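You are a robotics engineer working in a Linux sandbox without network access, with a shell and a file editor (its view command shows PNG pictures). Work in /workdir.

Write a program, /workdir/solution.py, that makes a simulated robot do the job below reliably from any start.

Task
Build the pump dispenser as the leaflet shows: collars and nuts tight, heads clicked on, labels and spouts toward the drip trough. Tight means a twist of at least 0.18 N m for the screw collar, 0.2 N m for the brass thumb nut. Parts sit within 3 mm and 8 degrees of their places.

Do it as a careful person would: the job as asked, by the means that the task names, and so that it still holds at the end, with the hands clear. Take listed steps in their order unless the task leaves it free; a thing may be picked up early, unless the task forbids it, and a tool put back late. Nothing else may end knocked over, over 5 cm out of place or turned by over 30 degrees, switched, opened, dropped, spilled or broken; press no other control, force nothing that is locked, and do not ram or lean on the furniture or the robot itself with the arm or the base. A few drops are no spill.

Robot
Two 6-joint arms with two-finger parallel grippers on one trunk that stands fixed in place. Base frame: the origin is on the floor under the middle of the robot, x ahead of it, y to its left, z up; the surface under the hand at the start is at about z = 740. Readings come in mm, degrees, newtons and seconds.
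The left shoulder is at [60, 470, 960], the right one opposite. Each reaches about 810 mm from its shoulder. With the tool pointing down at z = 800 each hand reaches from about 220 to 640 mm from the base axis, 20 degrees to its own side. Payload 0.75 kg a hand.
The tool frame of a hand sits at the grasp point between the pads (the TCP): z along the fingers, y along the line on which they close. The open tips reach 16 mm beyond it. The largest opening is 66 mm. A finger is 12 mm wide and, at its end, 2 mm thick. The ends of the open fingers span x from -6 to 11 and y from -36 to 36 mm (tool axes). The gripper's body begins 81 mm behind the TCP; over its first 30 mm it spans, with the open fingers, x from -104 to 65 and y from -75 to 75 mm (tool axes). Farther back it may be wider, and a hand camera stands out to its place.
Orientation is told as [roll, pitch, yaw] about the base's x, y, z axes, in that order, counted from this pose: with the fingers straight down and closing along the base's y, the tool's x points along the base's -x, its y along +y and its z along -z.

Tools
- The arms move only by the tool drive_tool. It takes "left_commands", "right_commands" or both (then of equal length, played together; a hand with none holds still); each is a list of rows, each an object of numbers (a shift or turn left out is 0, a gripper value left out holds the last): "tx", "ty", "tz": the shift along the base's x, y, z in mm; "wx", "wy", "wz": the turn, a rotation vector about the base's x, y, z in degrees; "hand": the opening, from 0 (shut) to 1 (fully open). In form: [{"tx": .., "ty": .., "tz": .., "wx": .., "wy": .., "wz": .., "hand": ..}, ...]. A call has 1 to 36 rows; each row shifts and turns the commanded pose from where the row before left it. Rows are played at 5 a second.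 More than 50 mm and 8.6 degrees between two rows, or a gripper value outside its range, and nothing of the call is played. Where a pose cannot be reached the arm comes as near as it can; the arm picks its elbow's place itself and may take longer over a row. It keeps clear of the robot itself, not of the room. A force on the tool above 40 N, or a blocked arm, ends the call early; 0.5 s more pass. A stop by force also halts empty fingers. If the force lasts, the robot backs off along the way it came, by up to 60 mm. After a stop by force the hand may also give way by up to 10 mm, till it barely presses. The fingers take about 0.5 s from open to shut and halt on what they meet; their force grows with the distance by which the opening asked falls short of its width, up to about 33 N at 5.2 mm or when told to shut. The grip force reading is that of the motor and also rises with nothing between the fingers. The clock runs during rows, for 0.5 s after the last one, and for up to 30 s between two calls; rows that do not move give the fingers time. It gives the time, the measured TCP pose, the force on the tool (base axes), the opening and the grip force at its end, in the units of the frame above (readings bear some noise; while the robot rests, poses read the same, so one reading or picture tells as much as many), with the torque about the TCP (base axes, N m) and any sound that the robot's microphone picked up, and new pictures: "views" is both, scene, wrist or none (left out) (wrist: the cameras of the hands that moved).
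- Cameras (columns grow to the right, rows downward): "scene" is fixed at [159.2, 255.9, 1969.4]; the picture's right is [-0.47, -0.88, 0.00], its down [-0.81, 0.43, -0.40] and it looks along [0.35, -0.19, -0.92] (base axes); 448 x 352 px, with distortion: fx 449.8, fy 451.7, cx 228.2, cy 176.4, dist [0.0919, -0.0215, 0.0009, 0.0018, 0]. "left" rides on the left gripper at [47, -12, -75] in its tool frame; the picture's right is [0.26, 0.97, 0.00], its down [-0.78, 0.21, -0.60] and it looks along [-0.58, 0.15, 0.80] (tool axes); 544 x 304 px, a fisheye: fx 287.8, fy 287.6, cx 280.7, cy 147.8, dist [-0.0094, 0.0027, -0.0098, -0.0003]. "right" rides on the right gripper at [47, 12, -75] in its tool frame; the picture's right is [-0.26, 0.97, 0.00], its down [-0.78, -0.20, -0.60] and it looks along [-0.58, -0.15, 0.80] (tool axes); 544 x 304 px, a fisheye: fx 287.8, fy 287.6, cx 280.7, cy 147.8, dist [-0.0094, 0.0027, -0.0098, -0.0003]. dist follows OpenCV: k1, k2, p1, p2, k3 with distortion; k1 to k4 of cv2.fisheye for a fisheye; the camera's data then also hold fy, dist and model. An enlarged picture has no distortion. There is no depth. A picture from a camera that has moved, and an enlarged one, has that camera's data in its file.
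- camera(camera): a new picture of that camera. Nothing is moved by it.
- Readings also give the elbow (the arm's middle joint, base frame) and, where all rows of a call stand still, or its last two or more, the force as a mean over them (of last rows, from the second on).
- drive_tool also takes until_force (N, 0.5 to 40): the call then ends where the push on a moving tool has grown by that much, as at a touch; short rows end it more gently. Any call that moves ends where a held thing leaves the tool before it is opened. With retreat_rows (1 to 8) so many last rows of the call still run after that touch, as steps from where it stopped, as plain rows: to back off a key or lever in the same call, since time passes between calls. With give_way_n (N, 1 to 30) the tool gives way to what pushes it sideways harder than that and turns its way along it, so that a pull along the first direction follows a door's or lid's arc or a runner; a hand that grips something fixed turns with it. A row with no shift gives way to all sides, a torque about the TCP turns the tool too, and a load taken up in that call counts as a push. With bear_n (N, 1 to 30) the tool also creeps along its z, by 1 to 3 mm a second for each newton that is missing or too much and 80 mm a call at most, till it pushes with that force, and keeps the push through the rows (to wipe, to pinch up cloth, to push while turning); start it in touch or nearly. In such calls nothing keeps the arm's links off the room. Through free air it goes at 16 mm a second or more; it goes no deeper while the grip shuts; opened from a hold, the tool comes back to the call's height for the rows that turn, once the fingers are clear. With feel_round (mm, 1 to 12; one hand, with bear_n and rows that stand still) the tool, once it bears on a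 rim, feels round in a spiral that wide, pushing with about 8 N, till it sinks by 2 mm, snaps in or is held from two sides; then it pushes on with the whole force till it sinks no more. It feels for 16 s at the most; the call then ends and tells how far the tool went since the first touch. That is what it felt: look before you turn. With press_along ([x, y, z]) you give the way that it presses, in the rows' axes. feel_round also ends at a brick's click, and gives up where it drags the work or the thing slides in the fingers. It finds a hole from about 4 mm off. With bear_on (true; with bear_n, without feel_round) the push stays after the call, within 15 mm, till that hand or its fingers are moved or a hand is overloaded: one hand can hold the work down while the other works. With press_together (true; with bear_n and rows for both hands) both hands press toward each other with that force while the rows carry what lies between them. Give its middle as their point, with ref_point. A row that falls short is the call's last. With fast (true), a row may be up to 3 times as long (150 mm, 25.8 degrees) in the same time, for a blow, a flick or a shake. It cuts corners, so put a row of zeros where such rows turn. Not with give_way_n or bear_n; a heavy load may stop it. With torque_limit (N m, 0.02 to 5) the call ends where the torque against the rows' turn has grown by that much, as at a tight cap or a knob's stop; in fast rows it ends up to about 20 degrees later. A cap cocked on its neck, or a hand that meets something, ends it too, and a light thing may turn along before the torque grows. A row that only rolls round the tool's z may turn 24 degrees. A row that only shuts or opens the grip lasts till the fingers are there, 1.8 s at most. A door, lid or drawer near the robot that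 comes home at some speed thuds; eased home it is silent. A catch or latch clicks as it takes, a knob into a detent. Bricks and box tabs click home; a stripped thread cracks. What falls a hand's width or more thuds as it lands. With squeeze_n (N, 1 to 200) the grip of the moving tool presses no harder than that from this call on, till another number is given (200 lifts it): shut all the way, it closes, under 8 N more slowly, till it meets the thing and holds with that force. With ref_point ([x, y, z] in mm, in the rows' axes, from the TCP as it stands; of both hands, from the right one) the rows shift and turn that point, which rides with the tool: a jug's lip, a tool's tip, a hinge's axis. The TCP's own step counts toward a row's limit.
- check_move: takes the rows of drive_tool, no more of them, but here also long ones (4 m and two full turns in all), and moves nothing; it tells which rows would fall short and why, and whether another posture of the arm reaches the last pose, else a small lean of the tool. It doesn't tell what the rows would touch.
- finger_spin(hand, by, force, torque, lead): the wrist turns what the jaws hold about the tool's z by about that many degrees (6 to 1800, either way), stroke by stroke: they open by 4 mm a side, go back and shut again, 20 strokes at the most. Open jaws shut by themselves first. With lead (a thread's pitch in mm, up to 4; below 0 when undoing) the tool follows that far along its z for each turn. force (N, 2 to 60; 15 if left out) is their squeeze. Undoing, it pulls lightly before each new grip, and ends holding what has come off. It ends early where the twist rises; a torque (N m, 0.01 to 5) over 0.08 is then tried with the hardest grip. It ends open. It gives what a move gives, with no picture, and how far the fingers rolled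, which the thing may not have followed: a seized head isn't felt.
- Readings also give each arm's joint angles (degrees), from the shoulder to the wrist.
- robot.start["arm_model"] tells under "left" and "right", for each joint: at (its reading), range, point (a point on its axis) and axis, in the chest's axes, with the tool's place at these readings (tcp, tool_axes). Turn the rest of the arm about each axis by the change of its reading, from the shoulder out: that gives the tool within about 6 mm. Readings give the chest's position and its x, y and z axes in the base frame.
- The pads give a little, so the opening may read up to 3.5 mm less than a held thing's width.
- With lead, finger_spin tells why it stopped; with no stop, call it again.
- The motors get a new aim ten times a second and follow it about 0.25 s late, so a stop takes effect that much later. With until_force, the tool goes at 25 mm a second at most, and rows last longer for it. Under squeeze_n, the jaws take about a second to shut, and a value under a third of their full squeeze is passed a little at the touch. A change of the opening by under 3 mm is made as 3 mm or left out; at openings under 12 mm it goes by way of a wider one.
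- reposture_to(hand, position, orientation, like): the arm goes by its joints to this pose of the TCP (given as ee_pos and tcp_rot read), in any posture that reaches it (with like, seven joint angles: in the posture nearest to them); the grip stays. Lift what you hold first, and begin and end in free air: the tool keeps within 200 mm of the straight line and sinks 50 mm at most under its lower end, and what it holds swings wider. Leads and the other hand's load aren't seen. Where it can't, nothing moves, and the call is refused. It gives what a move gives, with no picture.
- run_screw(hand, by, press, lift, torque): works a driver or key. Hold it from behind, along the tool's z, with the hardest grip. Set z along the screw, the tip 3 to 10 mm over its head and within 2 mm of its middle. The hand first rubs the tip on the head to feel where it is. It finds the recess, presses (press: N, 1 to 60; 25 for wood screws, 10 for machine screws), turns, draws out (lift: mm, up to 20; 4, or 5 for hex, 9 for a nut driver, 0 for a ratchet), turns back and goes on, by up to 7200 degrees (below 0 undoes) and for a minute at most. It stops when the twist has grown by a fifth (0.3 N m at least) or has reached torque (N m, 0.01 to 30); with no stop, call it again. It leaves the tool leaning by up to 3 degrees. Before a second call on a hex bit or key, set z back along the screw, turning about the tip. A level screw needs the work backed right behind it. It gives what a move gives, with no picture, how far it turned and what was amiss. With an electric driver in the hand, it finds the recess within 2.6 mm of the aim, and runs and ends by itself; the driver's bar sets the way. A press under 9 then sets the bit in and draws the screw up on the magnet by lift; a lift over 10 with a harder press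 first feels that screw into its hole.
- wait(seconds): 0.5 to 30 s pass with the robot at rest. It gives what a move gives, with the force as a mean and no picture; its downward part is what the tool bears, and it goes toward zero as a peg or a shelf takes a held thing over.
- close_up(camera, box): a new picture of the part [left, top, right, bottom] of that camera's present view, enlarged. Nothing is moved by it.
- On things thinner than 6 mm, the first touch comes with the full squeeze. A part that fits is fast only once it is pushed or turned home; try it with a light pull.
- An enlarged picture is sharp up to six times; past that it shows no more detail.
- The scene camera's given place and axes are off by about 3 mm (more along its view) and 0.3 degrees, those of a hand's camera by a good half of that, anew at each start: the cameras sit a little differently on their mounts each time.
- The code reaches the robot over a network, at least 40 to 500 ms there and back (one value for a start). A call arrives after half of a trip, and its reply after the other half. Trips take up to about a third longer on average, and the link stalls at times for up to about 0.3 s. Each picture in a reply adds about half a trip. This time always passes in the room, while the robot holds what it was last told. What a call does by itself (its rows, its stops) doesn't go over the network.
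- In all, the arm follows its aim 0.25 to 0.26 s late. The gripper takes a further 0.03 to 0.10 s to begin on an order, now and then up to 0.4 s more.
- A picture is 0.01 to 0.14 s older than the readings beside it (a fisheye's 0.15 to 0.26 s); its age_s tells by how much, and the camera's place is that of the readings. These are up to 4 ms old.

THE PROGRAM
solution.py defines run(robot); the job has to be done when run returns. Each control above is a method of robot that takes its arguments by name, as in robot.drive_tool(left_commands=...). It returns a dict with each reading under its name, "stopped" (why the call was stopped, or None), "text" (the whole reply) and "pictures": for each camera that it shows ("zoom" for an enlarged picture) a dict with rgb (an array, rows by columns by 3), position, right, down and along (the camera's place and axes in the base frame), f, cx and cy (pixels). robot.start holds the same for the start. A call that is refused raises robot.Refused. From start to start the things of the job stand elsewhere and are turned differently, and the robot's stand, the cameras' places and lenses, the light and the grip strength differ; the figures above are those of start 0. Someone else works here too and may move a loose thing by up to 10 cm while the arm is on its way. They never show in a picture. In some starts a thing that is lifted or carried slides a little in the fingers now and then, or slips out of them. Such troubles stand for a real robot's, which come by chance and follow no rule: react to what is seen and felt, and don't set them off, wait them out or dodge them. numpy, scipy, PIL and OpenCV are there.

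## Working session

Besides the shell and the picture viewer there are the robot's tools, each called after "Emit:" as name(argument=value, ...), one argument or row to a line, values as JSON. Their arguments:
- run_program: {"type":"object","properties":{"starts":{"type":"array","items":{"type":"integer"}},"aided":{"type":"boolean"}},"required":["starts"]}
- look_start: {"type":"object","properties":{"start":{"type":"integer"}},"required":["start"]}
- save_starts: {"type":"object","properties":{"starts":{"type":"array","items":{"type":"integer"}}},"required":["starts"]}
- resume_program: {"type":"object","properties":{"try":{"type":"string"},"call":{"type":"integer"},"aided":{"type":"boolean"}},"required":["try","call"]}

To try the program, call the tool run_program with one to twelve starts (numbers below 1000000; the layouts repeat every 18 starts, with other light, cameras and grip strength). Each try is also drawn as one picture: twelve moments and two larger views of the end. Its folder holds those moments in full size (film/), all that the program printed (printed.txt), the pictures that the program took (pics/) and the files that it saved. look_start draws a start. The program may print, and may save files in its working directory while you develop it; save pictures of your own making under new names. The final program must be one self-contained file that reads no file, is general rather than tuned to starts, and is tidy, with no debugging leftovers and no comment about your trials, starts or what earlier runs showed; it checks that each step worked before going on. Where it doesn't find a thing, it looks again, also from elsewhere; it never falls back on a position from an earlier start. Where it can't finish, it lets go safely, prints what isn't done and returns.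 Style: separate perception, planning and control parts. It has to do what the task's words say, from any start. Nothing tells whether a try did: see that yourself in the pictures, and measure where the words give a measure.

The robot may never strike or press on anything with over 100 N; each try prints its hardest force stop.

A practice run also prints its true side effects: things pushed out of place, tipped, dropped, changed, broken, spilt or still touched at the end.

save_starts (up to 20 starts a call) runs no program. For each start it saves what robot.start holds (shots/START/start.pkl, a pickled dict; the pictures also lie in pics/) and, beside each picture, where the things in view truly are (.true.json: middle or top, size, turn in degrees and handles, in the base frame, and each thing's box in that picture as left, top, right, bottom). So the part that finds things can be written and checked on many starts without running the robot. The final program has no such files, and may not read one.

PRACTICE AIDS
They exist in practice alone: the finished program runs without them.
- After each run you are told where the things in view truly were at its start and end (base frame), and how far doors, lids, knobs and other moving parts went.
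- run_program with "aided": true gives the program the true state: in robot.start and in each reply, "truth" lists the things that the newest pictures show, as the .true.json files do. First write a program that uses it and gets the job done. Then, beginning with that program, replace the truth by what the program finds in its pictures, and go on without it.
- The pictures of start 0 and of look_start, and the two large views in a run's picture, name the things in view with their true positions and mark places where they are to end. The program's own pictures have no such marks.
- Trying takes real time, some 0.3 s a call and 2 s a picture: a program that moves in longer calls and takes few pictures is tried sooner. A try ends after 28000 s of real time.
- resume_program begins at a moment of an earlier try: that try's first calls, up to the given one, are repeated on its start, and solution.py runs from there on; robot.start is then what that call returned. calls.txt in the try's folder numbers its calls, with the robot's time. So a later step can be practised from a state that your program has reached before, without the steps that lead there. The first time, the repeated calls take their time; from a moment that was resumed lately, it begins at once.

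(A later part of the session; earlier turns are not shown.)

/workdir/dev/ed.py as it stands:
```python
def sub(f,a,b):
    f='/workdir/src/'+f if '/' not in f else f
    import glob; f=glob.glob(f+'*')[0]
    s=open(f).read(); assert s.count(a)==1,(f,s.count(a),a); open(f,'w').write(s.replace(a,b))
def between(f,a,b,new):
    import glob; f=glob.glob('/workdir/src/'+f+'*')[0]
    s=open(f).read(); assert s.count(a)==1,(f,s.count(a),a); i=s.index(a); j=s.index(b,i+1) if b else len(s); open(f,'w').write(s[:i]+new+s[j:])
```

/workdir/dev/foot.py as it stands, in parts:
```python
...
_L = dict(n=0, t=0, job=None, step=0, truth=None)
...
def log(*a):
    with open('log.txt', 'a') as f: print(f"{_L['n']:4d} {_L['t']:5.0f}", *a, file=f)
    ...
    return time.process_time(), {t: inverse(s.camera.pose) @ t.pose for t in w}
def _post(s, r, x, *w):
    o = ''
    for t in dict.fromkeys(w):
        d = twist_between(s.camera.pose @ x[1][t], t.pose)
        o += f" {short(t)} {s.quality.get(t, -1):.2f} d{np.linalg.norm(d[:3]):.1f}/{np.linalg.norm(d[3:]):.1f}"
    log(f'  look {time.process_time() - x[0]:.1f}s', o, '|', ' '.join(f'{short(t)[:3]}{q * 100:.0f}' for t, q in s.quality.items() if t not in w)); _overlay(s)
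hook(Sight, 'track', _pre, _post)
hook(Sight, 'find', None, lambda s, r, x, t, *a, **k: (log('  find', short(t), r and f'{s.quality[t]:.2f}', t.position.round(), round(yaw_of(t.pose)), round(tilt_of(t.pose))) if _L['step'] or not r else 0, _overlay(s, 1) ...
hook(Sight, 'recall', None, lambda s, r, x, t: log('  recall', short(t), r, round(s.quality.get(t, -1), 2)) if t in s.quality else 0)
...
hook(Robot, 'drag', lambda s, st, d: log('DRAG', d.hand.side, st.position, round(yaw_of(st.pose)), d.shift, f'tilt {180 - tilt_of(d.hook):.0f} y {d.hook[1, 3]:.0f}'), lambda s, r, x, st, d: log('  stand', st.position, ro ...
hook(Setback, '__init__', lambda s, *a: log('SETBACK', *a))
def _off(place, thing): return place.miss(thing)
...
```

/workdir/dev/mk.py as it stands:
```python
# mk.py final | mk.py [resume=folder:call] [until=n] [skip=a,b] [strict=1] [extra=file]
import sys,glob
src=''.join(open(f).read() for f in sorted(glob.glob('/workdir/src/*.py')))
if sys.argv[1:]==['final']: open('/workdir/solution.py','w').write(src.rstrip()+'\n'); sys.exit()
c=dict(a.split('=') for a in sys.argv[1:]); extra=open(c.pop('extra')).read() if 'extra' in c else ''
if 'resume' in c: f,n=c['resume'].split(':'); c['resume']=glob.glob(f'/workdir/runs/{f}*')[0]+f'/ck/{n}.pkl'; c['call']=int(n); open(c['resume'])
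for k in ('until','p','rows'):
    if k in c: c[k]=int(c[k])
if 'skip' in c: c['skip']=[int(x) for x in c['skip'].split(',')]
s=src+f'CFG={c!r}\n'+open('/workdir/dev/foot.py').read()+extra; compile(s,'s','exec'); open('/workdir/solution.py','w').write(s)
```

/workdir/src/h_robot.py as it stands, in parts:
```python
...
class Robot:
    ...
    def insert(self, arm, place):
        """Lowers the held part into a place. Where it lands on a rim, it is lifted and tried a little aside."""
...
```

```bash
cd /workdir; cp -r src keep/src_v17; rm -rf runs/062_start142/ck runs/062_start142/ov runs/060_start14[23]/ck runs/060_start142/ov runs/055_start209/ck; for s in 137 139 140 144 145 146 147 148 149 150; do rm -rf runs/059_start$s/pics; done; python - <<'E'
import sys; sys.path.insert(0,'dev')
from ed import *
sub('/workdir/dev/foot.py',"def _post(s, r, x, *w):\n","""def _post(s, r, x, *w):
    kept = _L.setdefault('kept', []); kept.append(_L['n'])
    while kept[0] < _L['n'] - 40:
        n = kept.pop(0)
        if not any(-15 < b - n <= 40 for b in _L.get('bad', [])):
            for f in (f'ck/s{n}.pkl', f'ov/{n:03d}.jpg'):
                if os.path.exists(f): os.remove(f)
""")
sub('/workdir/dev/foot.py',"lambda s, *a: log('SETBACK', *a))","lambda s, *a: (log('SETBACK', *a), _L.setdefault('bad', []).append(_L['n'])))")
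E
python dev/mk.py; du -sh runs
```

```text
588M	runs
```

Emit:
run_program(
  starts=[152,153,154,156,161,162,163,164,165,166,167,169],
)

```text
start 152: the program ran to its end; ended at 2120 s after 991 calls; force stops 0; side effects: none; picture: runs/063_start152/film.png
truly, at the start (base frame, mm): dispenser stand middle [602.0, 42.0, 812.0], turned -90.0 degrees; drip trough middle [418.0, -40.0, 749.0], turned -82.0 degrees; shampoo flask middle [448.0, 170.0, 793.0], turned -61.0 degrees; dip tube middle [646.0, 364.0, 821.0], turned -100.0 degrees; conditioner flask middle [442.0, 251.0, 793.0], turned -109.0 degrees; dip tube middle [635.0, 305.0, 821.0], turned -100.0 degrees; body wash flask middle [447.0, 384.0, 793.0], turned -57.0 degrees; dip tube middle [624.0, 246.0, 821.0], turned -100.0 degrees; locking bar middle [648.0, -243.0, 762.0], turned -72.0 degrees; screw collar middle [474.0, -190.0, 748.0], turned -77.0 degrees; pump head middle [542.0, -132.0, 751.0], turned -119.0 degrees; screw collar middle [360.0, -205.0, 748.0], turned -123.0 degrees; pump head middle [501.0, -259.0, 751.0], turned -116.0 degrees; screw collar middle [496.0, -372.0, 748.0], turned -67.0 degrees; pump head middle [523.0, -321.0, 751.0], turned -92.0 degrees; brass thumb nut middle [339.0, -318.0, 747.0], turned -119.0 degrees
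truly, at the end (base frame, mm): dispenser stand middle [437.0, 216.0, 812.0], turned -96.0 degrees; drip trough middle [404.0, 220.0, 759.0], turned -96.0 degrees; shampoo flask middle [466.0, 279.0, 803.0], turned -97.0 degrees; dip tube middle [466.0, 279.0, 829.0], turned -67.0 degrees; conditioner flask middle [458.0, 214.0, 803.0], turned -97.0 degrees; body wash flask middle [451.0, 148.0, 803.0], turned -98.0 degrees; dip tube middle [450.0, 148.0, 829.0], turned 175.0 degrees; locking bar middle [459.0, 212.0, 866.0], turned -96.0 degrees; screw collar middle [451.0, 148.0, 853.0], turned 83.0 degrees; pump head middle [440.0, 216.0, 897.0], turned -95.0 degrees; screw collar middle [466.0, 279.0, 853.0], turned -44.0 degrees; pump head middle [447.0, 281.0, 897.0], turned -96.0 degrees; screw collar middle [458.0, 214.0, 853.0], turned 169.0 degrees; pump head middle [432.0, 150.0, 897.0], turned -97.0 degrees; brass thumb nut middle [446.0, 102.0, 878.0], turned -69.0 degrees; brass thumb nut middle [471.0, 325.0, 878.0], turned 159.0 degrees
Trying again, as the pump head is not where it was.
The dispenser is built.

start 153: the program ran to its end; ended at 1691 s after 1048 calls; force stops 0; side effects: none; picture: runs/063_start153/film.png
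truly, at the start (base frame, mm): dispenser stand middle [582.0, 130.0, 812.0], turned -67.0 degrees; drip trough middle [382.0, 137.0, 749.0], turned -73.0 degrees; shampoo flask middle [349.0, 281.0, 793.0], turned -77.0 degrees; dip tube middle [657.0, 476.0, 821.0], turned -118.0 degrees; conditioner flask middle [443.0, 349.0, 793.0], turned -111.0 degrees; dip tube middle [629.0, 423.0, 821.0], turned -118.0 degrees; body wash flask middle [332.0, 439.0, 793.0], turned -79.0 degrees; dip tube middle [600.0, 370.0, 821.0], turned -118.0 degrees; locking bar middle [630.0, -169.0, 762.0], turned -97.0 degrees; screw collar middle [362.0, -54.0, 748.0], turned -98.0 degrees; pump head middle [437.0, -49.0, 751.0], turned -62.0 degrees; screw collar middle [447.0, -113.0, 748.0], turned -117.0 degrees; pump head middle [540.0, -144.0, 751.0], turned -68.0 degrees; screw collar middle [423.0, -179.0, 748.0], turned -59.0 degrees; pump head middle [488.0, -241.0, 751.0], turned -124.0 degrees; brass thumb nut middle [578.0, -329.0, 747.0], turned -74.0 degrees
truly, at the end (base frame, mm): dispenser stand middle [457.0, 275.0, 812.0], turned -58.0 degrees; drip trough middle [428.0, 258.0, 759.0], turned -58.0 degrees; shampoo flask middle [440.0, 342.0, 803.0], turned -58.0 degrees; dip tube middle [510.0, 231.0, 829.0], turned -88.0 degrees; conditioner flask middle [475.0, 286.0, 803.0], turned -59.0 degrees; body wash flask middle [510.0, 231.0, 803.0], turned -59.0 degrees; dip tube middle [439.0, 342.0, 829.0], turned -132.0 degrees; locking bar middle [475.0, 285.0, 866.0], turned -58.0 degrees; screw collar middle [475.0, 286.0, 853.0], turned 102.0 degrees; pump head middle [495.0, 221.0, 897.0], turned -58.0 degrees; screw collar middle [440.0, 342.0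, 853.0], turned -79.0 degrees; pump head middle [460.0, 277.0, 897.0], turned -59.0 degrees; screw collar middle [510.0, 231.0, 853.0], turned -89.0 degrees; pump head middle [424.0, 332.0, 897.0], turned -60.0 degrees; brass thumb nut middle [415.0, 381.0, 878.0], turned 162.0 degrees; brass thumb nut middle [535.0, 192.0, 878.0], turned 96.0 degrees
Trying again, as the screw collar is not where it was.
Trying again, as the thumb nut slipped out of the fingers.
Trying again, as the thumb nut has turned in the fingers.
Trying again, as the left arm stopped: stopped in row 8 (left hand): the held thing left the tool; the commanded pose is now the measured one.
The dispenser is built.

start 154: the program ran to its end; ended at 1816 s after 982 calls; force stops 0; side effects: none; picture: runs/063_start154/film.png
truly, at the start (base frame, mm): dispenser stand middle [596.0, 97.0, 812.0], turned -105.0 degrees; drip trough middle [413.0, 89.0, 749.0], turned -82.0 degrees; shampoo flask middle [333.0, 155.0, 793.0], turned -57.0 degrees; dip tube middle [569.0, 437.0, 821.0], turned -70.0 degrees; conditioner flask middle [348.0, 287.0, 793.0], turned -89.0 degrees; dip tube middle [589.0, 381.0, 821.0], turned -70.0 degrees; body wash flask middle [452.0, 372.0, 793.0], turned -101.0 degrees; dip tube middle [609.0, 324.0, 821.0], turned -70.0 degrees; locking bar middle [683.0, -215.0, 762.0], turned -79.0 degrees; screw collar middle [389.0, -48.0, 748.0], turned -110.0 degrees; pump head middle [463.0, -69.0, 751.0], turned -76.0 degrees; screw collar middle [426.0, -161.0, 748.0], turned -114.0 degrees; pump head middle [569.0, -98.0, 751.0], turned -105.0 degrees; screw collar middle [493.0, -273.0, 748.0], turned -84.0 degrees; pump head middle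 [579.0, -184.0, 751.0], turned -48.0 degrees; brass thumb nut middle [437.0, -313.0, 747.0], turned -57.0 degrees
truly, at the end (base frame, mm): dispenser stand middle [480.0, 245.0, 812.0], turned -102.0 degrees; drip trough middle [447.0, 253.0, 759.0], turned -102.0 degrees; shampoo flask middle [514.0, 305.0, 803.0], turned -102.0 degrees; dip tube middle [514.0, 304.0, 829.0], turned -101.0 degrees; conditioner flask middle [500.0, 240.0, 803.0], turned -103.0 degrees; dip tube middle [501.0, 240.0, 829.0], turned -86.0 degrees; body wash flask middle [487.0, 175.0, 803.0], turned -102.0 degrees; dip tube middle [487.0, 175.0, 829.0], turned -130.0 degrees; locking bar middle [502.0, 240.0, 866.0], turned -102.0 degrees; screw collar middle [487.0, 175.0, 853.0], turned 179.0 degrees; pump head middle [483.0, 244.0, 897.0], turned -101.0 degrees; screw collar middle [500.0, 240.0, 853.0], turned -105.0 degrees; pump head middle [469.0, 178.0, 898.0], turned -100.0 degrees; screw collar middle [514.0, 305.0, 853.0], turned 17.0 degrees; pump head middle [496.0, 308.0, 897.0], turned -102.0 degrees; brass thumb nut middle [477.0, 131.0, 878.0], turned 180.0 degrees
The dispenser is built.

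start 156: the program ran to its end; ended at 1768 s after 996 calls; force stops 0; side effects: none; picture: runs/063_start156/film.png
truly, at the start (base frame, mm): dispenser stand middle [588.0, 27.0, 812.0], turned -67.0 degrees; drip trough middle [432.0, 12.0, 749.0], turned -101.0 degrees; shampoo flask middle [383.0, 222.0, 793.0], turned -64.0 degrees; dip tube middle [660.0, 373.0, 821.0], turned -120.0 degrees; conditioner flask middle [515.0, 229.0, 793.0], turned -116.0 degrees; dip tube middle [630.0, 321.0, 821.0], turned -120.0 degrees; body wash flask middle [490.0, 297.0, 793.0], turned -93.0 degrees; dip tube middle [600.0, 269.0, 821.0], turned -120.0 degrees; locking bar middle [696.0, -278.0, 762.0], turned -103.0 degrees; screw collar middle [387.0, -129.0, 748.0], turned -86.0 degrees; pump head middle [531.0, -148.0, 751.0], turned -109.0 degrees; screw collar middle [300.0, -76.0, 748.0], turned -113.0 degrees; pump head middle [451.0, -191.0, 751.0], turned -62.0 degrees; screw collar middle [355.0, -189.0, 748.0], turned -124.0 degrees; pump head middle [555.0, -308.0, 751.0], turned -85.0 degrees; brass thumb nut middle [396.0, -359.0, 747.0], turned -127.0 degrees
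truly, at the end (base frame, mm): dispenser stand middle [397.0, 205.0, 812.0], turned -66.0 degrees; drip trough middle [365.0, 192.0, 759.0], turned -66.0 degrees; shampoo flask middle [389.0, 273.0, 803.0], turned -67.0 degrees; dip tube middle [442.0, 153.0, 829.0], turned 82.0 degrees; conditioner flask middle [416.0, 213.0, 803.0], turned -67.0 degrees; dip tube middle [416.0, 213.0, 829.0], turned 42.0 degrees; body wash flask middle [442.0, 153.0, 803.0], turned -66.0 degrees; dip tube middle [388.0, 273.0, 829.0], turned 78.0 degrees; locking bar middle [416.0, 212.0, 866.0], turned -66.0 degrees; screw collar middle [416.0, 213.0, 853.0], turned -117.0 degrees; pump head middle [399.0, 206.0, 898.0], turned -66.0 degrees; screw collar middle [442.0, 153.0, 853.0], turned -100.0 degrees; pump head middle [372.0, 266.0, 897.0], turned -66.0 degrees; screw collar middle [389.0, 273.0, 853.0], turned -96.0 degrees; pump head middle [425.0, 145.0, 898.0], turned -66.0 degrees; brass thumb nut middle [370.0, 316.0, 878.0], turned 100.0 degrees
The dispenser is built.

start 161: the program ran to its end; ended at 1718 s after 927 calls; force stops 0; side effects: none; picture: runs/063_start161/film.png
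truly, at the start (base frame, mm): dispenser stand middle [538.0, 57.0, 812.0], turned -96.0 degrees; drip trough middle [410.0, 49.0, 749.0], turned -84.0 degrees; shampoo flask middle [381.0, 220.0, 793.0], turned -126.0 degrees; dip tube middle [511.0, 450.0, 821.0], turned -56.0 degrees; conditioner flask middle [432.0, 307.0, 793.0], turned -70.0 degrees; dip tube middle [545.0, 400.0, 821.0], turned -56.0 degrees; body wash flask middle [423.0, 420.0, 793.0], turned -62.0 degrees; dip tube middle [578.0, 350.0, 821.0], turned -56.0 degrees; locking bar middle [637.0, -233.0, 762.0], turned -68.0 degrees; screw collar middle [368.0, -118.0, 748.0], turned -103.0 degrees; pump head middle [504.0, -135.0, 751.0], turned -84.0 degrees; screw collar middle [430.0, -148.0, 748.0], turned -51.0 degrees; pump head middle [529.0, -185.0, 751.0], turned -85.0 degrees; screw collar middle [449.0, -224.0, 748.0], turned -99.0 degrees; pump head middle [528.0, -283.0, 751.0], turned -89.0 degrees; brass thumb nut middle [458.0, -325.0, 747.0], turned -83.0 degrees
truly, at the end (base frame, mm): dispenser stand middle [431.0, 202.0, 812.0], turned -96.0 degrees; drip trough middle [398.0, 206.0, 759.0], turned -96.0 degrees; shampoo flask middle [459.0, 265.0, 803.0], turned -97.0 degrees; conditioner flask middle [452.0, 200.0, 803.0], turned -97.0 degrees; dip tube middle [459.0, 265.0, 829.0], turned -81.0 degrees; body wash flask middle [446.0, 134.0, 803.0], turned -97.0 degrees; dip tube middle [446.0, 135.0, 829.0], turned 111.0 degrees; locking bar middle [453.0, 199.0, 866.0], turned -96.0 degrees; screw collar middle [446.0, 134.0, 853.0], turned 118.0 degrees; pump head middle [428.0, 137.0, 898.0], turned -96.0 degrees; screw collar middle [452.0, 200.0, 853.0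], turned 129.0 degrees; pump head middle [434.0, 202.0, 898.0], turned -95.0 degrees; screw collar middle [459.0, 265.0, 853.0], turned -78.0 degrees; pump head middle [441.0, 267.0, 898.0], turned -96.0 degrees; brass thumb nut middle [441.0, 88.0, 878.0], turned 50.0 degrees; brass thumb nut middle [464.0, 311.0, 878.0], turned -165.0 degrees
Trying again, as the screw collar is not where it was.
The dispenser is built.

start 162: the program ran to its end; ended at 2066 s after 1004 calls; force stops 0; side effects: none; picture: runs/063_start162/film.png
truly, at the start (base frame, mm): dispenser stand middle [573.0, 53.0, 812.0], turned -85.0 degrees; drip trough middle [405.0, 40.0, 749.0], turned -104.0 degrees; shampoo flask middle [511.0, 243.0, 793.0], turned -111.0 degrees; dip tube middle [670.0, 391.0, 821.0], turned -85.0 degrees; conditioner flask middle [437.0, 247.0, 793.0], turned -67.0 degrees; dip tube middle [674.0, 331.0, 821.0], turned -85.0 degrees; body wash flask middle [589.0, 296.0, 793.0], turned -93.0 degrees; dip tube middle [679.0, 271.0, 821.0], turned -85.0 degrees; locking bar middle [641.0, -311.0, 762.0], turned -94.0 degrees; screw collar middle [396.0, -146.0, 748.0], turned -64.0 degrees; pump head middle [541.0, -118.0, 751.0], turned -113.0 degrees; screw collar middle [433.0, -206.0, 748.0], turned -99.0 degrees; pump head middle [510.0, -194.0, 751.0], turned -115.0 degrees; screw collar middle [327.0, -158.0, 748.0], turned -59.0 degrees; pump head middle [423.0, -276.0, 751.0], turned -108.0 degrees; brass thumb nut middle [358.0, -360.0, 747.0], turned -124.0 degrees
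truly, at the end (base frame, mm): dispenser stand middle [415.0, 208.0, 812.0], turned -77.0 degrees; drip trough middle [382.0, 201.0, 759.0], turned -77.0 degrees; shampoo flask middle [420.0, 278.0, 803.0], turned -77.0 degrees; dip tube middle [420.0, 278.0, 829.0], turned 45.0 degrees; conditioner flask middle [435.0, 213.0, 803.0], turned -78.0 degrees; dip tube middle [436.0, 214.0, 829.0], turned -48.0 degrees; body wash flask middle [451.0, 149.0, 803.0], turned -77.0 degrees; dip tube middle [451.0, 150.0, 829.0], turned -178.0 degrees; locking bar middle [435.0, 214.0, 866.0], turned -77.0 degrees; screw collar middle [435.0, 213.0, 853.0], turned -76.0 degrees; pump head middle [433.0, 145.0, 897.0], turned -77.0 degrees; screw collar middle [420.0, 278.0, 853.0], turned -102.0 degrees; pump head middle [402.0, 273.0, 897.0], turned -76.0 degrees; screw collar middle [451.0, 149.0, 853.0], turned 18.0 degrees; pump head middle [418.0, 210.0, 897.0], turned -77.0 degrees; brass thumb nut middle [409.0, 322.0, 878.0], turned 102.0 degrees
Trying again, as the screw collar is not where it was.
The dispenser is built.

start 163: the program ran to its end; ended at 2184 s after 1241 calls; force stops 0; side effects: none; picture: runs/063_start163/film.png
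truly, at the start (base frame, mm): dispenser stand middle [597.0, 42.0, 812.0], turned -108.0 degrees; drip trough middle [402.0, -23.0, 749.0], turned -66.0 degrees; shampoo flask middle [337.0, 184.0, 793.0], turned -103.0 degrees; dip tube middle [559.0, 375.0, 821.0], turned -54.0 degrees; conditioner flask middle [360.0, 314.0, 793.0], turned -118.0 degrees; dip tube middle [594.0, 326.0, 821.0], turned -54.0 degrees; body wash flask middle [452.0, 335.0, 793.0], turned -56.0 degrees; dip tube middle [629.0, 278.0, 821.0], turned -54.0 degrees; locking bar middle [604.0, -308.0, 762.0], turned -80.0 degrees; screw collar middle [306.0, -71.0, 748.0], turned -103.0 degrees; pump head middle [508.0, -144.0, 751.0], turned -104.0 degrees; screw collar middle [343.0, -187.0, 748.0], turned -125.0 degrees; pump head middle [512.0, -195.0, 751.0], turned -95.0 degrees; screw collar middle [440.0, -210.0, 748.0], turned -118.0 degrees; pump head middle [477.0, -285.0, 751.0], turned -87.0 degrees; brass thumb nut middle [449.0, -402.0, 747.0], turned -91.0 degrees
truly, at the end (base frame, mm): dispenser stand middle [419.0, 174.0, 812.0], turned -103.0 degrees; drip trough middle [386.0, 182.0, 759.0], turned -103.0 degrees; shampoo flask middle [454.0, 233.0, 803.0], turned -103.0 degrees; dip tube middle [454.0, 232.0, 829.0], turned -84.0 degrees; conditioner flask middle [440.0, 169.0, 803.0], turned -105.0 degrees; dip tube middle [439.0, 169.0, 829.0], turned -140.0 degrees; body wash flask middle [424.0, 105.0, 803.0], turned -103.0 degrees; dip tube middle [425.0, 105.0, 829.0], turned -70.0 degrees; locking bar middle [439.0, 168.0, 866.0], turned -103.0 degrees; screw collar middle [424.0, 105.0, 853.0], turned -42.0 degrees; pump head middle [437.0, 237.0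, 898.0], turned -104.0 degrees; screw collar middle [440.0, 169.0, 853.0], turned -172.0 degrees; pump head middle [407.0, 109.0, 897.0], turned -104.0 degrees; screw collar middle [454.0, 233.0, 853.0], turned -77.0 degrees; pump head middle [421.0, 173.0, 897.0], turned -104.0 degrees; brass thumb nut middle [465.0, 278.0, 878.0], turned 127.0 degrees
Trying again, as the screw collar is not where it was.
Trying again, as the thumb nut slipped out of the fingers.
Trying again, as the pump head does not go in.
Trying again, as the pump head does not go in.
The dispenser is built.

start 164: the program ran to its end; ended at 1724 s after 1055 calls; force stops 0; side effects: none; picture: runs/063_start164/film.png
truly, at the start (base frame, mm): dispenser stand middle [519.0, 119.0, 812.0], turned -85.0 degrees; drip trough middle [387.0, 90.0, 749.0], turned -62.0 degrees; shampoo flask middle [548.0, 372.0, 793.0], turned -76.0 degrees; dip tube middle [646.0, 431.0, 821.0], turned -89.0 degrees; conditioner flask middle [333.0, 358.0, 793.0], turned -67.0 degrees; dip tube middle [647.0, 371.0, 821.0], turned -89.0 degrees; body wash flask middle [386.0, 490.0, 793.0], turned -52.0 degrees; dip tube middle [648.0, 311.0, 821.0], turned -89.0 degrees; locking bar middle [637.0, -196.0, 762.0], turned -76.0 degrees; screw collar middle [400.0, -96.0, 748.0], turned -71.0 degrees; pump head middle [482.0, -94.0, 751.0], turned -93.0 degrees; screw collar middle [413.0, -165.0, 748.0], turned -80.0 degrees; pump head middle [481.0, -164.0, 751.0], turned -87.0 degrees; screw collar middle [487.0, -212.0, 748.0], turned -85.0 degrees; pump head middle [551.0, -210.0, 751.0], turned -80.0 degrees; brass thumb nut middle [419.0, -253.0, 747.0], turned -47.0 degrees
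truly, at the end (base frame, mm): dispenser stand middle [431.0, 255.0, 812.0], turned -80.0 degrees; drip trough middle [398.0, 250.0, 759.0], turned -80.0 degrees; shampoo flask middle [440.0, 324.0, 803.0], turned -81.0 degrees; dip tube middle [440.0, 324.0, 829.0], turned -45.0 degrees; conditioner flask middle [453.0, 259.0, 803.0], turned -80.0 degrees; dip tube middle [453.0, 259.0, 829.0], turned 18.0 degrees; body wash flask middle [464.0, 194.0, 803.0], turned -81.0 degrees; dip tube middle [464.0, 194.0, 829.0], turned 70.0 degrees; locking bar middle [451.0, 258.0, 866.0], turned -80.0 degrees; screw collar middle [464.0, 194.0, 853.0], turned 53.0 degrees; pump head middle [422.0, 320.0, 898.0], turned -80.0 degrees; screw collar middle [453.0, 259.0, 853.0], turned -16.0 degrees; pump head middle [435.0, 256.0, 897.0], turned -80.0 degrees; screw collar middle [440.0, 324.0, 853.0], turned -141.0 degrees; pump head middle [446.0, 190.0, 898.0], turned -79.0 degrees; brass thumb nut middle [472.0, 149.0, 878.0], turned 131.0 degrees
Trying again, as the drip trough is not where it was.
Trying again, as the fingers missed the dip tube.
Trying again, as the fingers missed the dip tube.
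Trying again, as the fingers missed the dip tube.
Trying again, as the pump head slipped out of the fingers.
Trying again, as the pump head slipped out of the fingers.
The dispenser is built.

start 165: the program ran to its end; ended at 1921 s after 1098 calls; force stops 0; side effects: none; picture: runs/063_start165/film.png
truly, at the start (base frame, mm): dispenser stand middle [586.0, 109.0, 812.0], turned -91.0 degrees; drip trough middle [419.0, 79.0, 749.0], turned -120.0 degrees; shampoo flask middle [476.0, 312.0, 793.0], turned -67.0 degrees; dip tube middle [660.0, 425.0, 821.0], turned -84.0 degrees; conditioner flask middle [383.0, 288.0, 793.0], turned -114.0 degrees; dip tube middle [666.0, 365.0, 821.0], turned -84.0 degrees; body wash flask middle [519.0, 458.0, 793.0], turned -75.0 degrees; dip tube middle [672.0, 305.0, 821.0], turned -84.0 degrees; locking bar middle [599.0, -230.0, 762.0], turned -96.0 degrees; screw collar middle [427.0, -58.0, 748.0], turned -101.0 degrees; pump head middle [557.0, -68.0, 751.0], turned -95.0 degrees; screw collar middle [375.0, -65.0, 748.0], turned -100.0 degrees; pump head middle [473.0, -137.0, 751.0], turned -134.0 degrees; screw collar middle [388.0, -184.0, 748.0], turned -125.0 degrees; pump head middle [455.0, -212.0, 751.0], turned -78.0 degrees; brass thumb nut middle [533.0, -282.0, 747.0], turned -128.0 degrees
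truly, at the end (base frame, mm): dispenser stand middle [404.0, 204.0, 812.0], turned -84.0 degrees; drip trough middle [371.0, 201.0, 759.0], turned -83.0 degrees; shampoo flask middle [418.0, 271.0, 803.0], turned -85.0 degrees; dip tube middle [417.0, 271.0, 829.0], turned 7.0 degrees; conditioner flask middle [425.0, 205.0, 803.0], turned -84.0 degrees; dip tube middle [426.0, 206.0, 829.0], turned -160.0 degrees; body wash flask middle [433.0, 140.0, 803.0], turned -84.0 degrees; dip tube middle [433.0, 140.0, 829.0], turned -177.0 degrees; locking bar middle [426.0, 206.0, 866.0], turned -84.0 degrees; screw collar middle [425.0, 205.0, 853.0], turned -135.0 degrees; pump head middle [415.0, 138.0, 898.0], turned -85.0 degrees; screw collar middle [433.0, 140.0, 853.0], turned -61.0 degrees; pump head middle [399.0, 269.0, 897.0], turned -84.0 degrees; screw collar middle [418.0, 271.0, 853.0], turned 2.0 degrees; pump head middle [408.0, 204.0, 898.0], turned -85.0 degrees; brass thumb nut middle [438.0, 95.0, 878.0], turned 177.0 degrees
Trying again, as the body wash flask slipped out of the fingers.
Trying again, as the screw collar is not where it was.
Trying again, as the thumb nut slipped out of the fingers.
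The dispenser is built.

start 166: the program ran to its end; ended at 1837 s after 935 calls; force stops 0; side effects: none; picture: runs/063_start166/film.png
truly, at the start (base frame, mm): dispenser stand middle [580.0, 42.0, 812.0], turned -122.0 degrees; drip trough middle [393.0, 44.0, 749.0], turned -84.0 degrees; shampoo flask middle [374.0, 191.0, 793.0], turned -100.0 degrees; dip tube middle [596.0, 430.0, 821.0], turned -103.0 degrees; conditioner flask middle [564.0, 234.0, 793.0], turned -72.0 degrees; dip tube middle [582.0, 372.0, 821.0], turned -103.0 degrees; body wash flask middle [336.0, 383.0, 793.0], turned -79.0 degrees; dip tube middle [568.0, 313.0, 821.0], turned -103.0 degrees; locking bar middle [602.0, -252.0, 762.0], turned -82.0 degrees; screw collar middle [376.0, -132.0, 748.0], turned -83.0 degrees; pump head middle [519.0, -137.0, 751.0], turned -95.0 degrees; screw collar middle [445.0, -146.0, 748.0], turned -71.0 degrees; pump head middle [473.0, -209.0, 751.0], turned -104.0 degrees; screw collar middle [329.0, -241.0, 748.0], turned -73.0 degrees; pump head middle [513.0, -309.0, 751.0], turned -106.0 degrees; brass thumb nut middle [450.0, -362.0, 747.0], turned -94.0 degrees
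truly, at the end (base frame, mm): dispenser stand middle [434.0, 163.0, 812.0], turned -130.0 degrees; drip trough middle [409.0, 185.0, 759.0], turned 50.0 degrees; shampoo flask middle [493.0, 200.0, 803.0], turned -131.0 degrees; dip tube middle [451.0, 150.0, 829.0], turned 68.0 degrees; conditioner flask middle [450.0, 149.0, 803.0], turned -132.0 degrees; dip tube middle [492.0, 200.0, 829.0], turned -128.0 degrees; body wash flask middle [408.0, 99.0, 803.0], turned -132.0 degrees; dip tube middle [408.0, 99.0, 829.0], turned -133.0 degrees; locking bar middle [450.0, 149.0, 866.0], turned 50.0 degrees; screw collar middle [450.0, 149.0, 853.0], turned -157.0 degrees; pump head middle [437.0, 162.0, 897.0], turned -131.0 degrees; screw collar middle [408.0, 99.0, 853.0], turned -102.0 degrees; pump head middle [479.0, 212.0, 897.0], turned -130.0 degrees; screw collar middle [493.0, 200.0, 853.0], turned -38.0 degrees; pump head middle [394.0, 111.0, 897.0], turned -130.0 degrees; brass thumb nut middle [378.0, 63.0, 878.0], turned 170.0 degrees
Trying again, as the conditioner flask slipped out of the fingers.
The dispenser is built.

start 167: the program ran to its end; ended at 1725 s after 974 calls; force stops 0; side effects: none; picture: runs/063_start167/film.png
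truly, at the start (base frame, mm): dispenser stand middle [520.0, 39.0, 812.0], turned -94.0 degrees; drip trough middle [404.0, 86.0, 749.0], turned -93.0 degrees; shampoo flask middle [478.0, 260.0, 793.0], turned -94.0 degrees; dip tube middle [646.0, 275.0, 821.0], turned -90.0 degrees; conditioner flask middle [339.0, 258.0, 793.0], turned -97.0 degrees; dip tube middle [646.0, 215.0, 821.0], turned -90.0 degrees; body wash flask middle [348.0, 332.0, 793.0], turned -83.0 degrees; dip tube middle [647.0, 155.0, 821.0], turned -90.0 degrees; locking bar middle [608.0, -257.0, 762.0], turned -82.0 degrees; screw collar middle [345.0, -108.0, 748.0], turned -69.0 degrees; pump head middle [635.0, -62.0, 751.0], turned -99.0 degrees; screw collar middle [383.0, -191.0, 748.0], turned -83.0 degrees; pump head middle [523.0, -166.0, 751.0], turned -58.0 degrees; screw collar middle [437.0, -199.0, 748.0], turned -89.0 degrees; pump head middle [513.0, -322.0, 751.0], turned -103.0 degrees; brass thumb nut middle [324.0, -294.0, 747.0], turned -79.0 degrees
truly, at the end (base frame, mm): dispenser stand middle [468.0, 274.0, 812.0], turned -83.0 degrees; drip trough middle [434.0, 270.0, 759.0], turned -83.0 degrees; shampoo flask middle [480.0, 342.0, 803.0], turned -84.0 degrees; dip tube middle [480.0, 341.0, 829.0], turned 132.0 degrees; conditioner flask middle [488.0, 276.0, 803.0], turned -83.0 degrees; dip tube middle [488.0, 276.0, 829.0], turned -156.0 degrees; body wash flask middle [497.0, 211.0, 803.0], turned -84.0 degrees; dip tube middle [497.0, 211.0, 829.0], turned -83.0 degrees; locking bar middle [488.0, 277.0, 866.0], turned -83.0 degrees; screw collar middle [480.0, 342.0, 853.0], turned 21.0 degrees; pump head middle [470.0, 274.0, 897.0], turned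 -83.0 degrees; screw collar middle [488.0, 276.0, 853.0], turned -38.0 degrees; pump head middle [479.0, 209.0, 899.0], turned -84.0 degrees; screw collar middle [497.0, 211.0, 853.0], turned -32.0 degrees; pump head middle [461.0, 339.0, 897.0], turned -83.0 degrees; brass thumb nut middle [474.0, 388.0, 878.0], turned 147.0 degrees
Trying again, as the fingers missed the dip tube.
The dispenser is built.

start 169: the program ran to its end; ended at 1704 s after 1045 calls; force stops 0; side effects: none; picture: runs/063_start169/film.png
truly, at the start (base frame, mm): dispenser stand middle [605.0, -96.0, 812.0], turned -104.0 degrees; drip trough middle [431.0, -25.0, 749.0], turned -80.0 degrees; shampoo flask middle [428.0, 123.0, 793.0], turned -94.0 degrees; dip tube middle [647.0, 240.0, 821.0], turned -95.0 degrees; conditioner flask middle [523.0, 93.0, 793.0], turned -78.0 degrees; dip tube middle [642.0, 180.0, 821.0], turned -95.0 degrees; body wash flask middle [432.0, 302.0, 793.0], turned -74.0 degrees; dip tube middle [638.0, 121.0, 821.0], turned -95.0 degrees; locking bar middle [629.0, -406.0, 762.0], turned -89.0 degrees; screw collar middle [392.0, -246.0, 748.0], turned -60.0 degrees; pump head middle [491.0, -267.0, 751.0], turned -72.0 degrees; screw collar middle [345.0, -309.0, 748.0], turned -84.0 degrees; pump head middle [509.0, -331.0, 751.0], turned -64.0 degrees; screw collar middle [429.0, -336.0, 748.0], turned -80.0 degrees; pump head middle [484.0, -406.0, 751.0], turned -79.0 degrees; brass thumb nut middle [329.0, -380.0, 747.0], turned -84.0 degrees
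truly, at the end (base frame, mm): dispenser stand middle [405.0, 212.0, 812.0], turned -84.0 degrees; drip trough middle [371.0, 209.0, 759.0], turned 96.0 degrees; shampoo flask middle [417.0, 280.0, 803.0], turned -84.0 degrees; dip tube middle [417.0, 279.0, 829.0], turned 156.0 degrees; conditioner flask middle [425.0, 215.0, 803.0], turned -84.0 degrees; dip tube middle [425.0, 215.0, 829.0], turned -54.0 degrees; body wash flask middle [432.0, 149.0, 803.0], turned -85.0 degrees; dip tube middle [432.0, 148.0, 829.0], turned 5.0 degrees; locking bar middle [426.0, 214.0, 866.0], turned -84.0 degrees; screw collar middle [432.0, 149.0, 853.0], turned 168.0 degrees; pump head middle [399.0, 277.0, 897.0], turned -84.0 degrees; screw collar middle [425.0, 215.0, 853.0], turned -19.0 degrees; pump head middle [414.0, 146.0, 898.0], turned -83.0 degrees; screw collar middle [417.0, 280.0, 853.0], turned -93.0 degrees; pump head middle [407.0, 212.0, 898.0], turned -83.0 degrees; brass thumb nut middle [413.0, 326.0, 878.0], turned 86.0 degrees
The dispenser is built.
```

```bash
cd /workdir && ls && du -sh runs && ls runs | tail -30
```

```text
dev
keep
pics
runs
shots
solution.py
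src
start0
view
3.6G	runs
057_start205
058_start205
059_start137
059_start139
059_start140
059_start142
059_start143
059_start144
059_start145
059_start146
059_start147
059_start148
059_start149
059_start150
060_start142
060_start143
061_start143
062_start142
063_start152
063_start153
063_start154
063_start156
063_start161
063_start162
063_start163
063_start164
063_start165
063_start166
063_start167
063_start169
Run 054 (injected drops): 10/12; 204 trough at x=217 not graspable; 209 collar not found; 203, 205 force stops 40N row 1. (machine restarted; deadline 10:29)
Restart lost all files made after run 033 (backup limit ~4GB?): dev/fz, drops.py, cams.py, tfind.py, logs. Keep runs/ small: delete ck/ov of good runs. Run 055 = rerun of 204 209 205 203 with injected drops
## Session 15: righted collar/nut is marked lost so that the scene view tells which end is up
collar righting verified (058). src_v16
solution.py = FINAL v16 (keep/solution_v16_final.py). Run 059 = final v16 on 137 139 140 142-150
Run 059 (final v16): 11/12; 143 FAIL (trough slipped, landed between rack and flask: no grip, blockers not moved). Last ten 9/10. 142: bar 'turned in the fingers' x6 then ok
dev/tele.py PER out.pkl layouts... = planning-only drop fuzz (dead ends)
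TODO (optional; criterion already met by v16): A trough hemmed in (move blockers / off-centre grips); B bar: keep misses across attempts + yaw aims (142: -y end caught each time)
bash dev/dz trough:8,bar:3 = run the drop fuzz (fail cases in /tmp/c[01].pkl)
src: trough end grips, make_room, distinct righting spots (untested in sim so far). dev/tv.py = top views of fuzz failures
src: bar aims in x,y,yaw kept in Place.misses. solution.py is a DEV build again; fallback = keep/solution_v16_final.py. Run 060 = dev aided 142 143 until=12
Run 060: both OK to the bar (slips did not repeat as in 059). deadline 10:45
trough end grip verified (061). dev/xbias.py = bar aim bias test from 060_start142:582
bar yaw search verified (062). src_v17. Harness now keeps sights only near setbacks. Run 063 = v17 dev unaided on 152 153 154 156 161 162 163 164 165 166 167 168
```

```bash
cd /workdir && du -sh runs/* | sort -h | tail -30; grep -v "move\|opening\|look" runs/063_start164/log.txt | cut -c1-150 | head -80
```

```text
3.3M	runs/059_start139
3.3M	runs/059_start140
3.3M	runs/059_start149
3.4M	runs/059_start144
3.4M	runs/059_start150
3.6M	runs/059_start146
6.1M	runs/062_start142
9.1M	runs/061_start143
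11M	runs/057_start205
15M	runs/056_start205
15M	runs/058_start205
19M	runs/059_start143
47M	runs/060_start142
48M	runs/055_start209
48M	runs/060_start143
84M	runs/059_start142
100M	runs/055_start204
100M	runs/055_start205
209M	runs/063_start154
210M	runs/063_start156
220M	runs/063_start169
225M	runs/063_start161
229M	runs/063_start152
233M	runs/063_start166
235M	runs/063_start162
236M	runs/063_start167
284M	runs/063_start165
296M	runs/063_start164
302M	runs/063_start153
329M	runs/063_start163
   0     0 STEP 0 ck
  15    18   mount [ 0.5 -0.2  2.1 -0.   0.   0. ]
  18    26   mount [-2.  -0.7  4.4  0.   0.   0. ]
  18    26 STEP 1 ck
  18    26 PICK left condi [335. 351. 740.] cost 0.3 tilt 0
  33    50 SETDOWN [526.7 499.6] 
  33    50 PICK left troug [394.  88. 740.] cost 0.2 tilt 0
  36    58 SETBACK the drip trough is not where it was
  36    58 RECOVER ck ['troug']
  39    64   find troug 0.91 [377. 156. 740.] 27 0
  39    64 PICK left troug [377. 156. 740.] cost 0.3 tilt 0
  54    86 SETDOWN [327.9  89. ] 
  54    86 DRAG left [527.2 114.7 740. ] 4 [-88.2 121.4   0. ] tilt 24 y -3
  66   110   stand [453.9 234.1 740. ] 12 -2
  66   110 DRAG left [453.9 234.1 740. ] 12 [-10.   17.3   0. ] tilt 32 y -69
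  74   125   stand [443.4 251.3 739.9] 12 -21
  74   125 STEP 2 ck
  74   125   miss [ -81.4 -153.8   -9.8   -0.1   -0.    14.4] 
  74   125 PICK left troug [329.  91. 740.] cost 5.1 tilt 0
  85   139 INSERT troug ck
  88   145   miss [-2.3 -1.6  8.6  0.2  0.1 -0. ] 
  93   148   miss [-1.4 -0.9  8.3 -0.1  0.1  0.1] 
  94   150   miss [ 0.7 -1.3  2.5 -0.  -0.1  0.2] 
  94   150 FINISH troug ck [ 0.2 -0.3  2.5]
  94   150   miss [ 0.2 -0.3  2.5 -0.  -0.1  0.2] 
  99   160   miss [-1.3  2.6  0.5 -0.6 -0.7 -0.2] 
 104   170   miss [-0.6  2.3 -0.5 -0.9 -0.3  0. ] 
 104   170 DONE troug [-0.6  2.3 -0.5 -0.9 -0.3  0. ]
 104   170 STEP 3 ck
 104   170   miss [106.6  45.8  -9.9  -0.   -0.1   1.3] 
 106   174   label shamp 13 -> 13
 106   174 PICK left shamp [557. 369. 740.] cost 0.4 tilt 0
 115   186 INSERT shamp ck
 118   192   miss [ 0.7  1.  38.9  0.1 -0.3 -0. ] 
 119   192   miss [ 0.5  0.9 38.7  0.  -0.2  0.1] 
 120   194   miss [ 0.4  0.4 25.9 -0.1 -0.2  0.1] 
 121   196   miss [ 0.9  0.2 -0.4 -0.1 -0.2  0. ] 
 121   196 FINISH shamp ck [ 0.1  0.  -0.4]
 124   200   miss [ 0.2  0.2 -0.3  0.3 -0.1  0. ] 
 124   200   miss [ 0.2  0.2 -0.3  0.3 -0.1  0. ] 
 127   204   label shamp 12 -> 12
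 127   204   miss [ 0.1  0.5  0.9  0.1  0.  -0.2] 
 127   204 DONE shamp [ 0.1  0.5  0.9  0.1  0.  -0.2]
 127   204 STEP 4 ck
 127   204   miss [ 62.1 241.   -9.9  -0.1  -0.2 -83.5] 
 129   208   label condi -72 -> 18
 129   208 PICK left condi [527. 499. 740.] cost 0.3 tilt 0
 138   220 INSERT condi ck
 141   227   miss [ 0.2  0.3 37.8  0.2 -0.2 -0.3] 
 142   227   miss [ 0.3  0.2 38.   0.  -0.1 -0.3] 
 143   229   miss [ 0.5 -0.2 25.5  0.   0.   0.1] 
 144   231   miss [ 0.7 -0.5  0.6 -0.1 -0.2  0.2] 
 144   231 FINISH condi ck [ 0.1 -0.1  0.7]
 147   234   miss [-0.  -0.3  0.3 -0.1 -0.  -0. ] 
 147   234   miss [-0.  -0.3  0.3 -0.1 -0.  -0. ] 
 150   239   label condi 12 -> 12
 150   239   miss [ 0.  -0.3  0.7 -0.2 -0.  -0.2] 
 150   239 DONE condi [ 0.  -0.3  0.7 -0.2 -0.  -0.2]
 150   239 STEP 5 ck
 150   239   miss [-82.4 293.8 -10.   -0.1  -0.2 -64.2] 
 152   243   label body -52 -> 38
 152   243 PICK left body [396. 488. 740.] cost 0.3 tilt 0
 161   255 INSERT body ck
 164   262   miss [ 0.6  3.3 35.2  0.4  0.5  0.3] 
 169   265   miss [ 0.5  2.2 36.2  0.3  0.2  0.2] 
 170   267   miss [ 0.5 -0.3 32.7 -0.2  0.   0.4] 
 171   269   miss [ 2.  -0.2 40.5 -0.1 -0.1  0.3] 
 176   272   miss [-0.2 -1.4 38.1 -0.1  0.1  0.5] 
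 177   274   miss [ 2.1 -2.5 34.4 -0.6 -0.5  0.1] 
 178   275   miss [-1.1 -0.5 37.  -0.1  0.2  0.1] 
 181   277   miss [-0.8  0.6 37.8  0.1  0.2  0.4] 
 182   279   miss [-1.2  0.4 29.4 -0.   0.2 -0.1] 
 183   281   miss [-1.3  0.3  2.8  0.3  0.  -1.1] 
 183   281 FINISH body ck [-0.2  0.   2.8]
 186   284   miss [-1.   1.   1.2 -0.2  0.4 -1.1] 
 186   284   miss [-1.   1.   1.2 -0.2  0.4 -1.1] 
 189   289   label body 11 -> 11
 189   289   miss [-0.9  0.8  1.6 -0.3  0.5 -1.1] 
 189   289 DONE body [-0.9  0.8  1.6 -0.3  0.5 -1.1]
 189   289 STEP 6 ck
```

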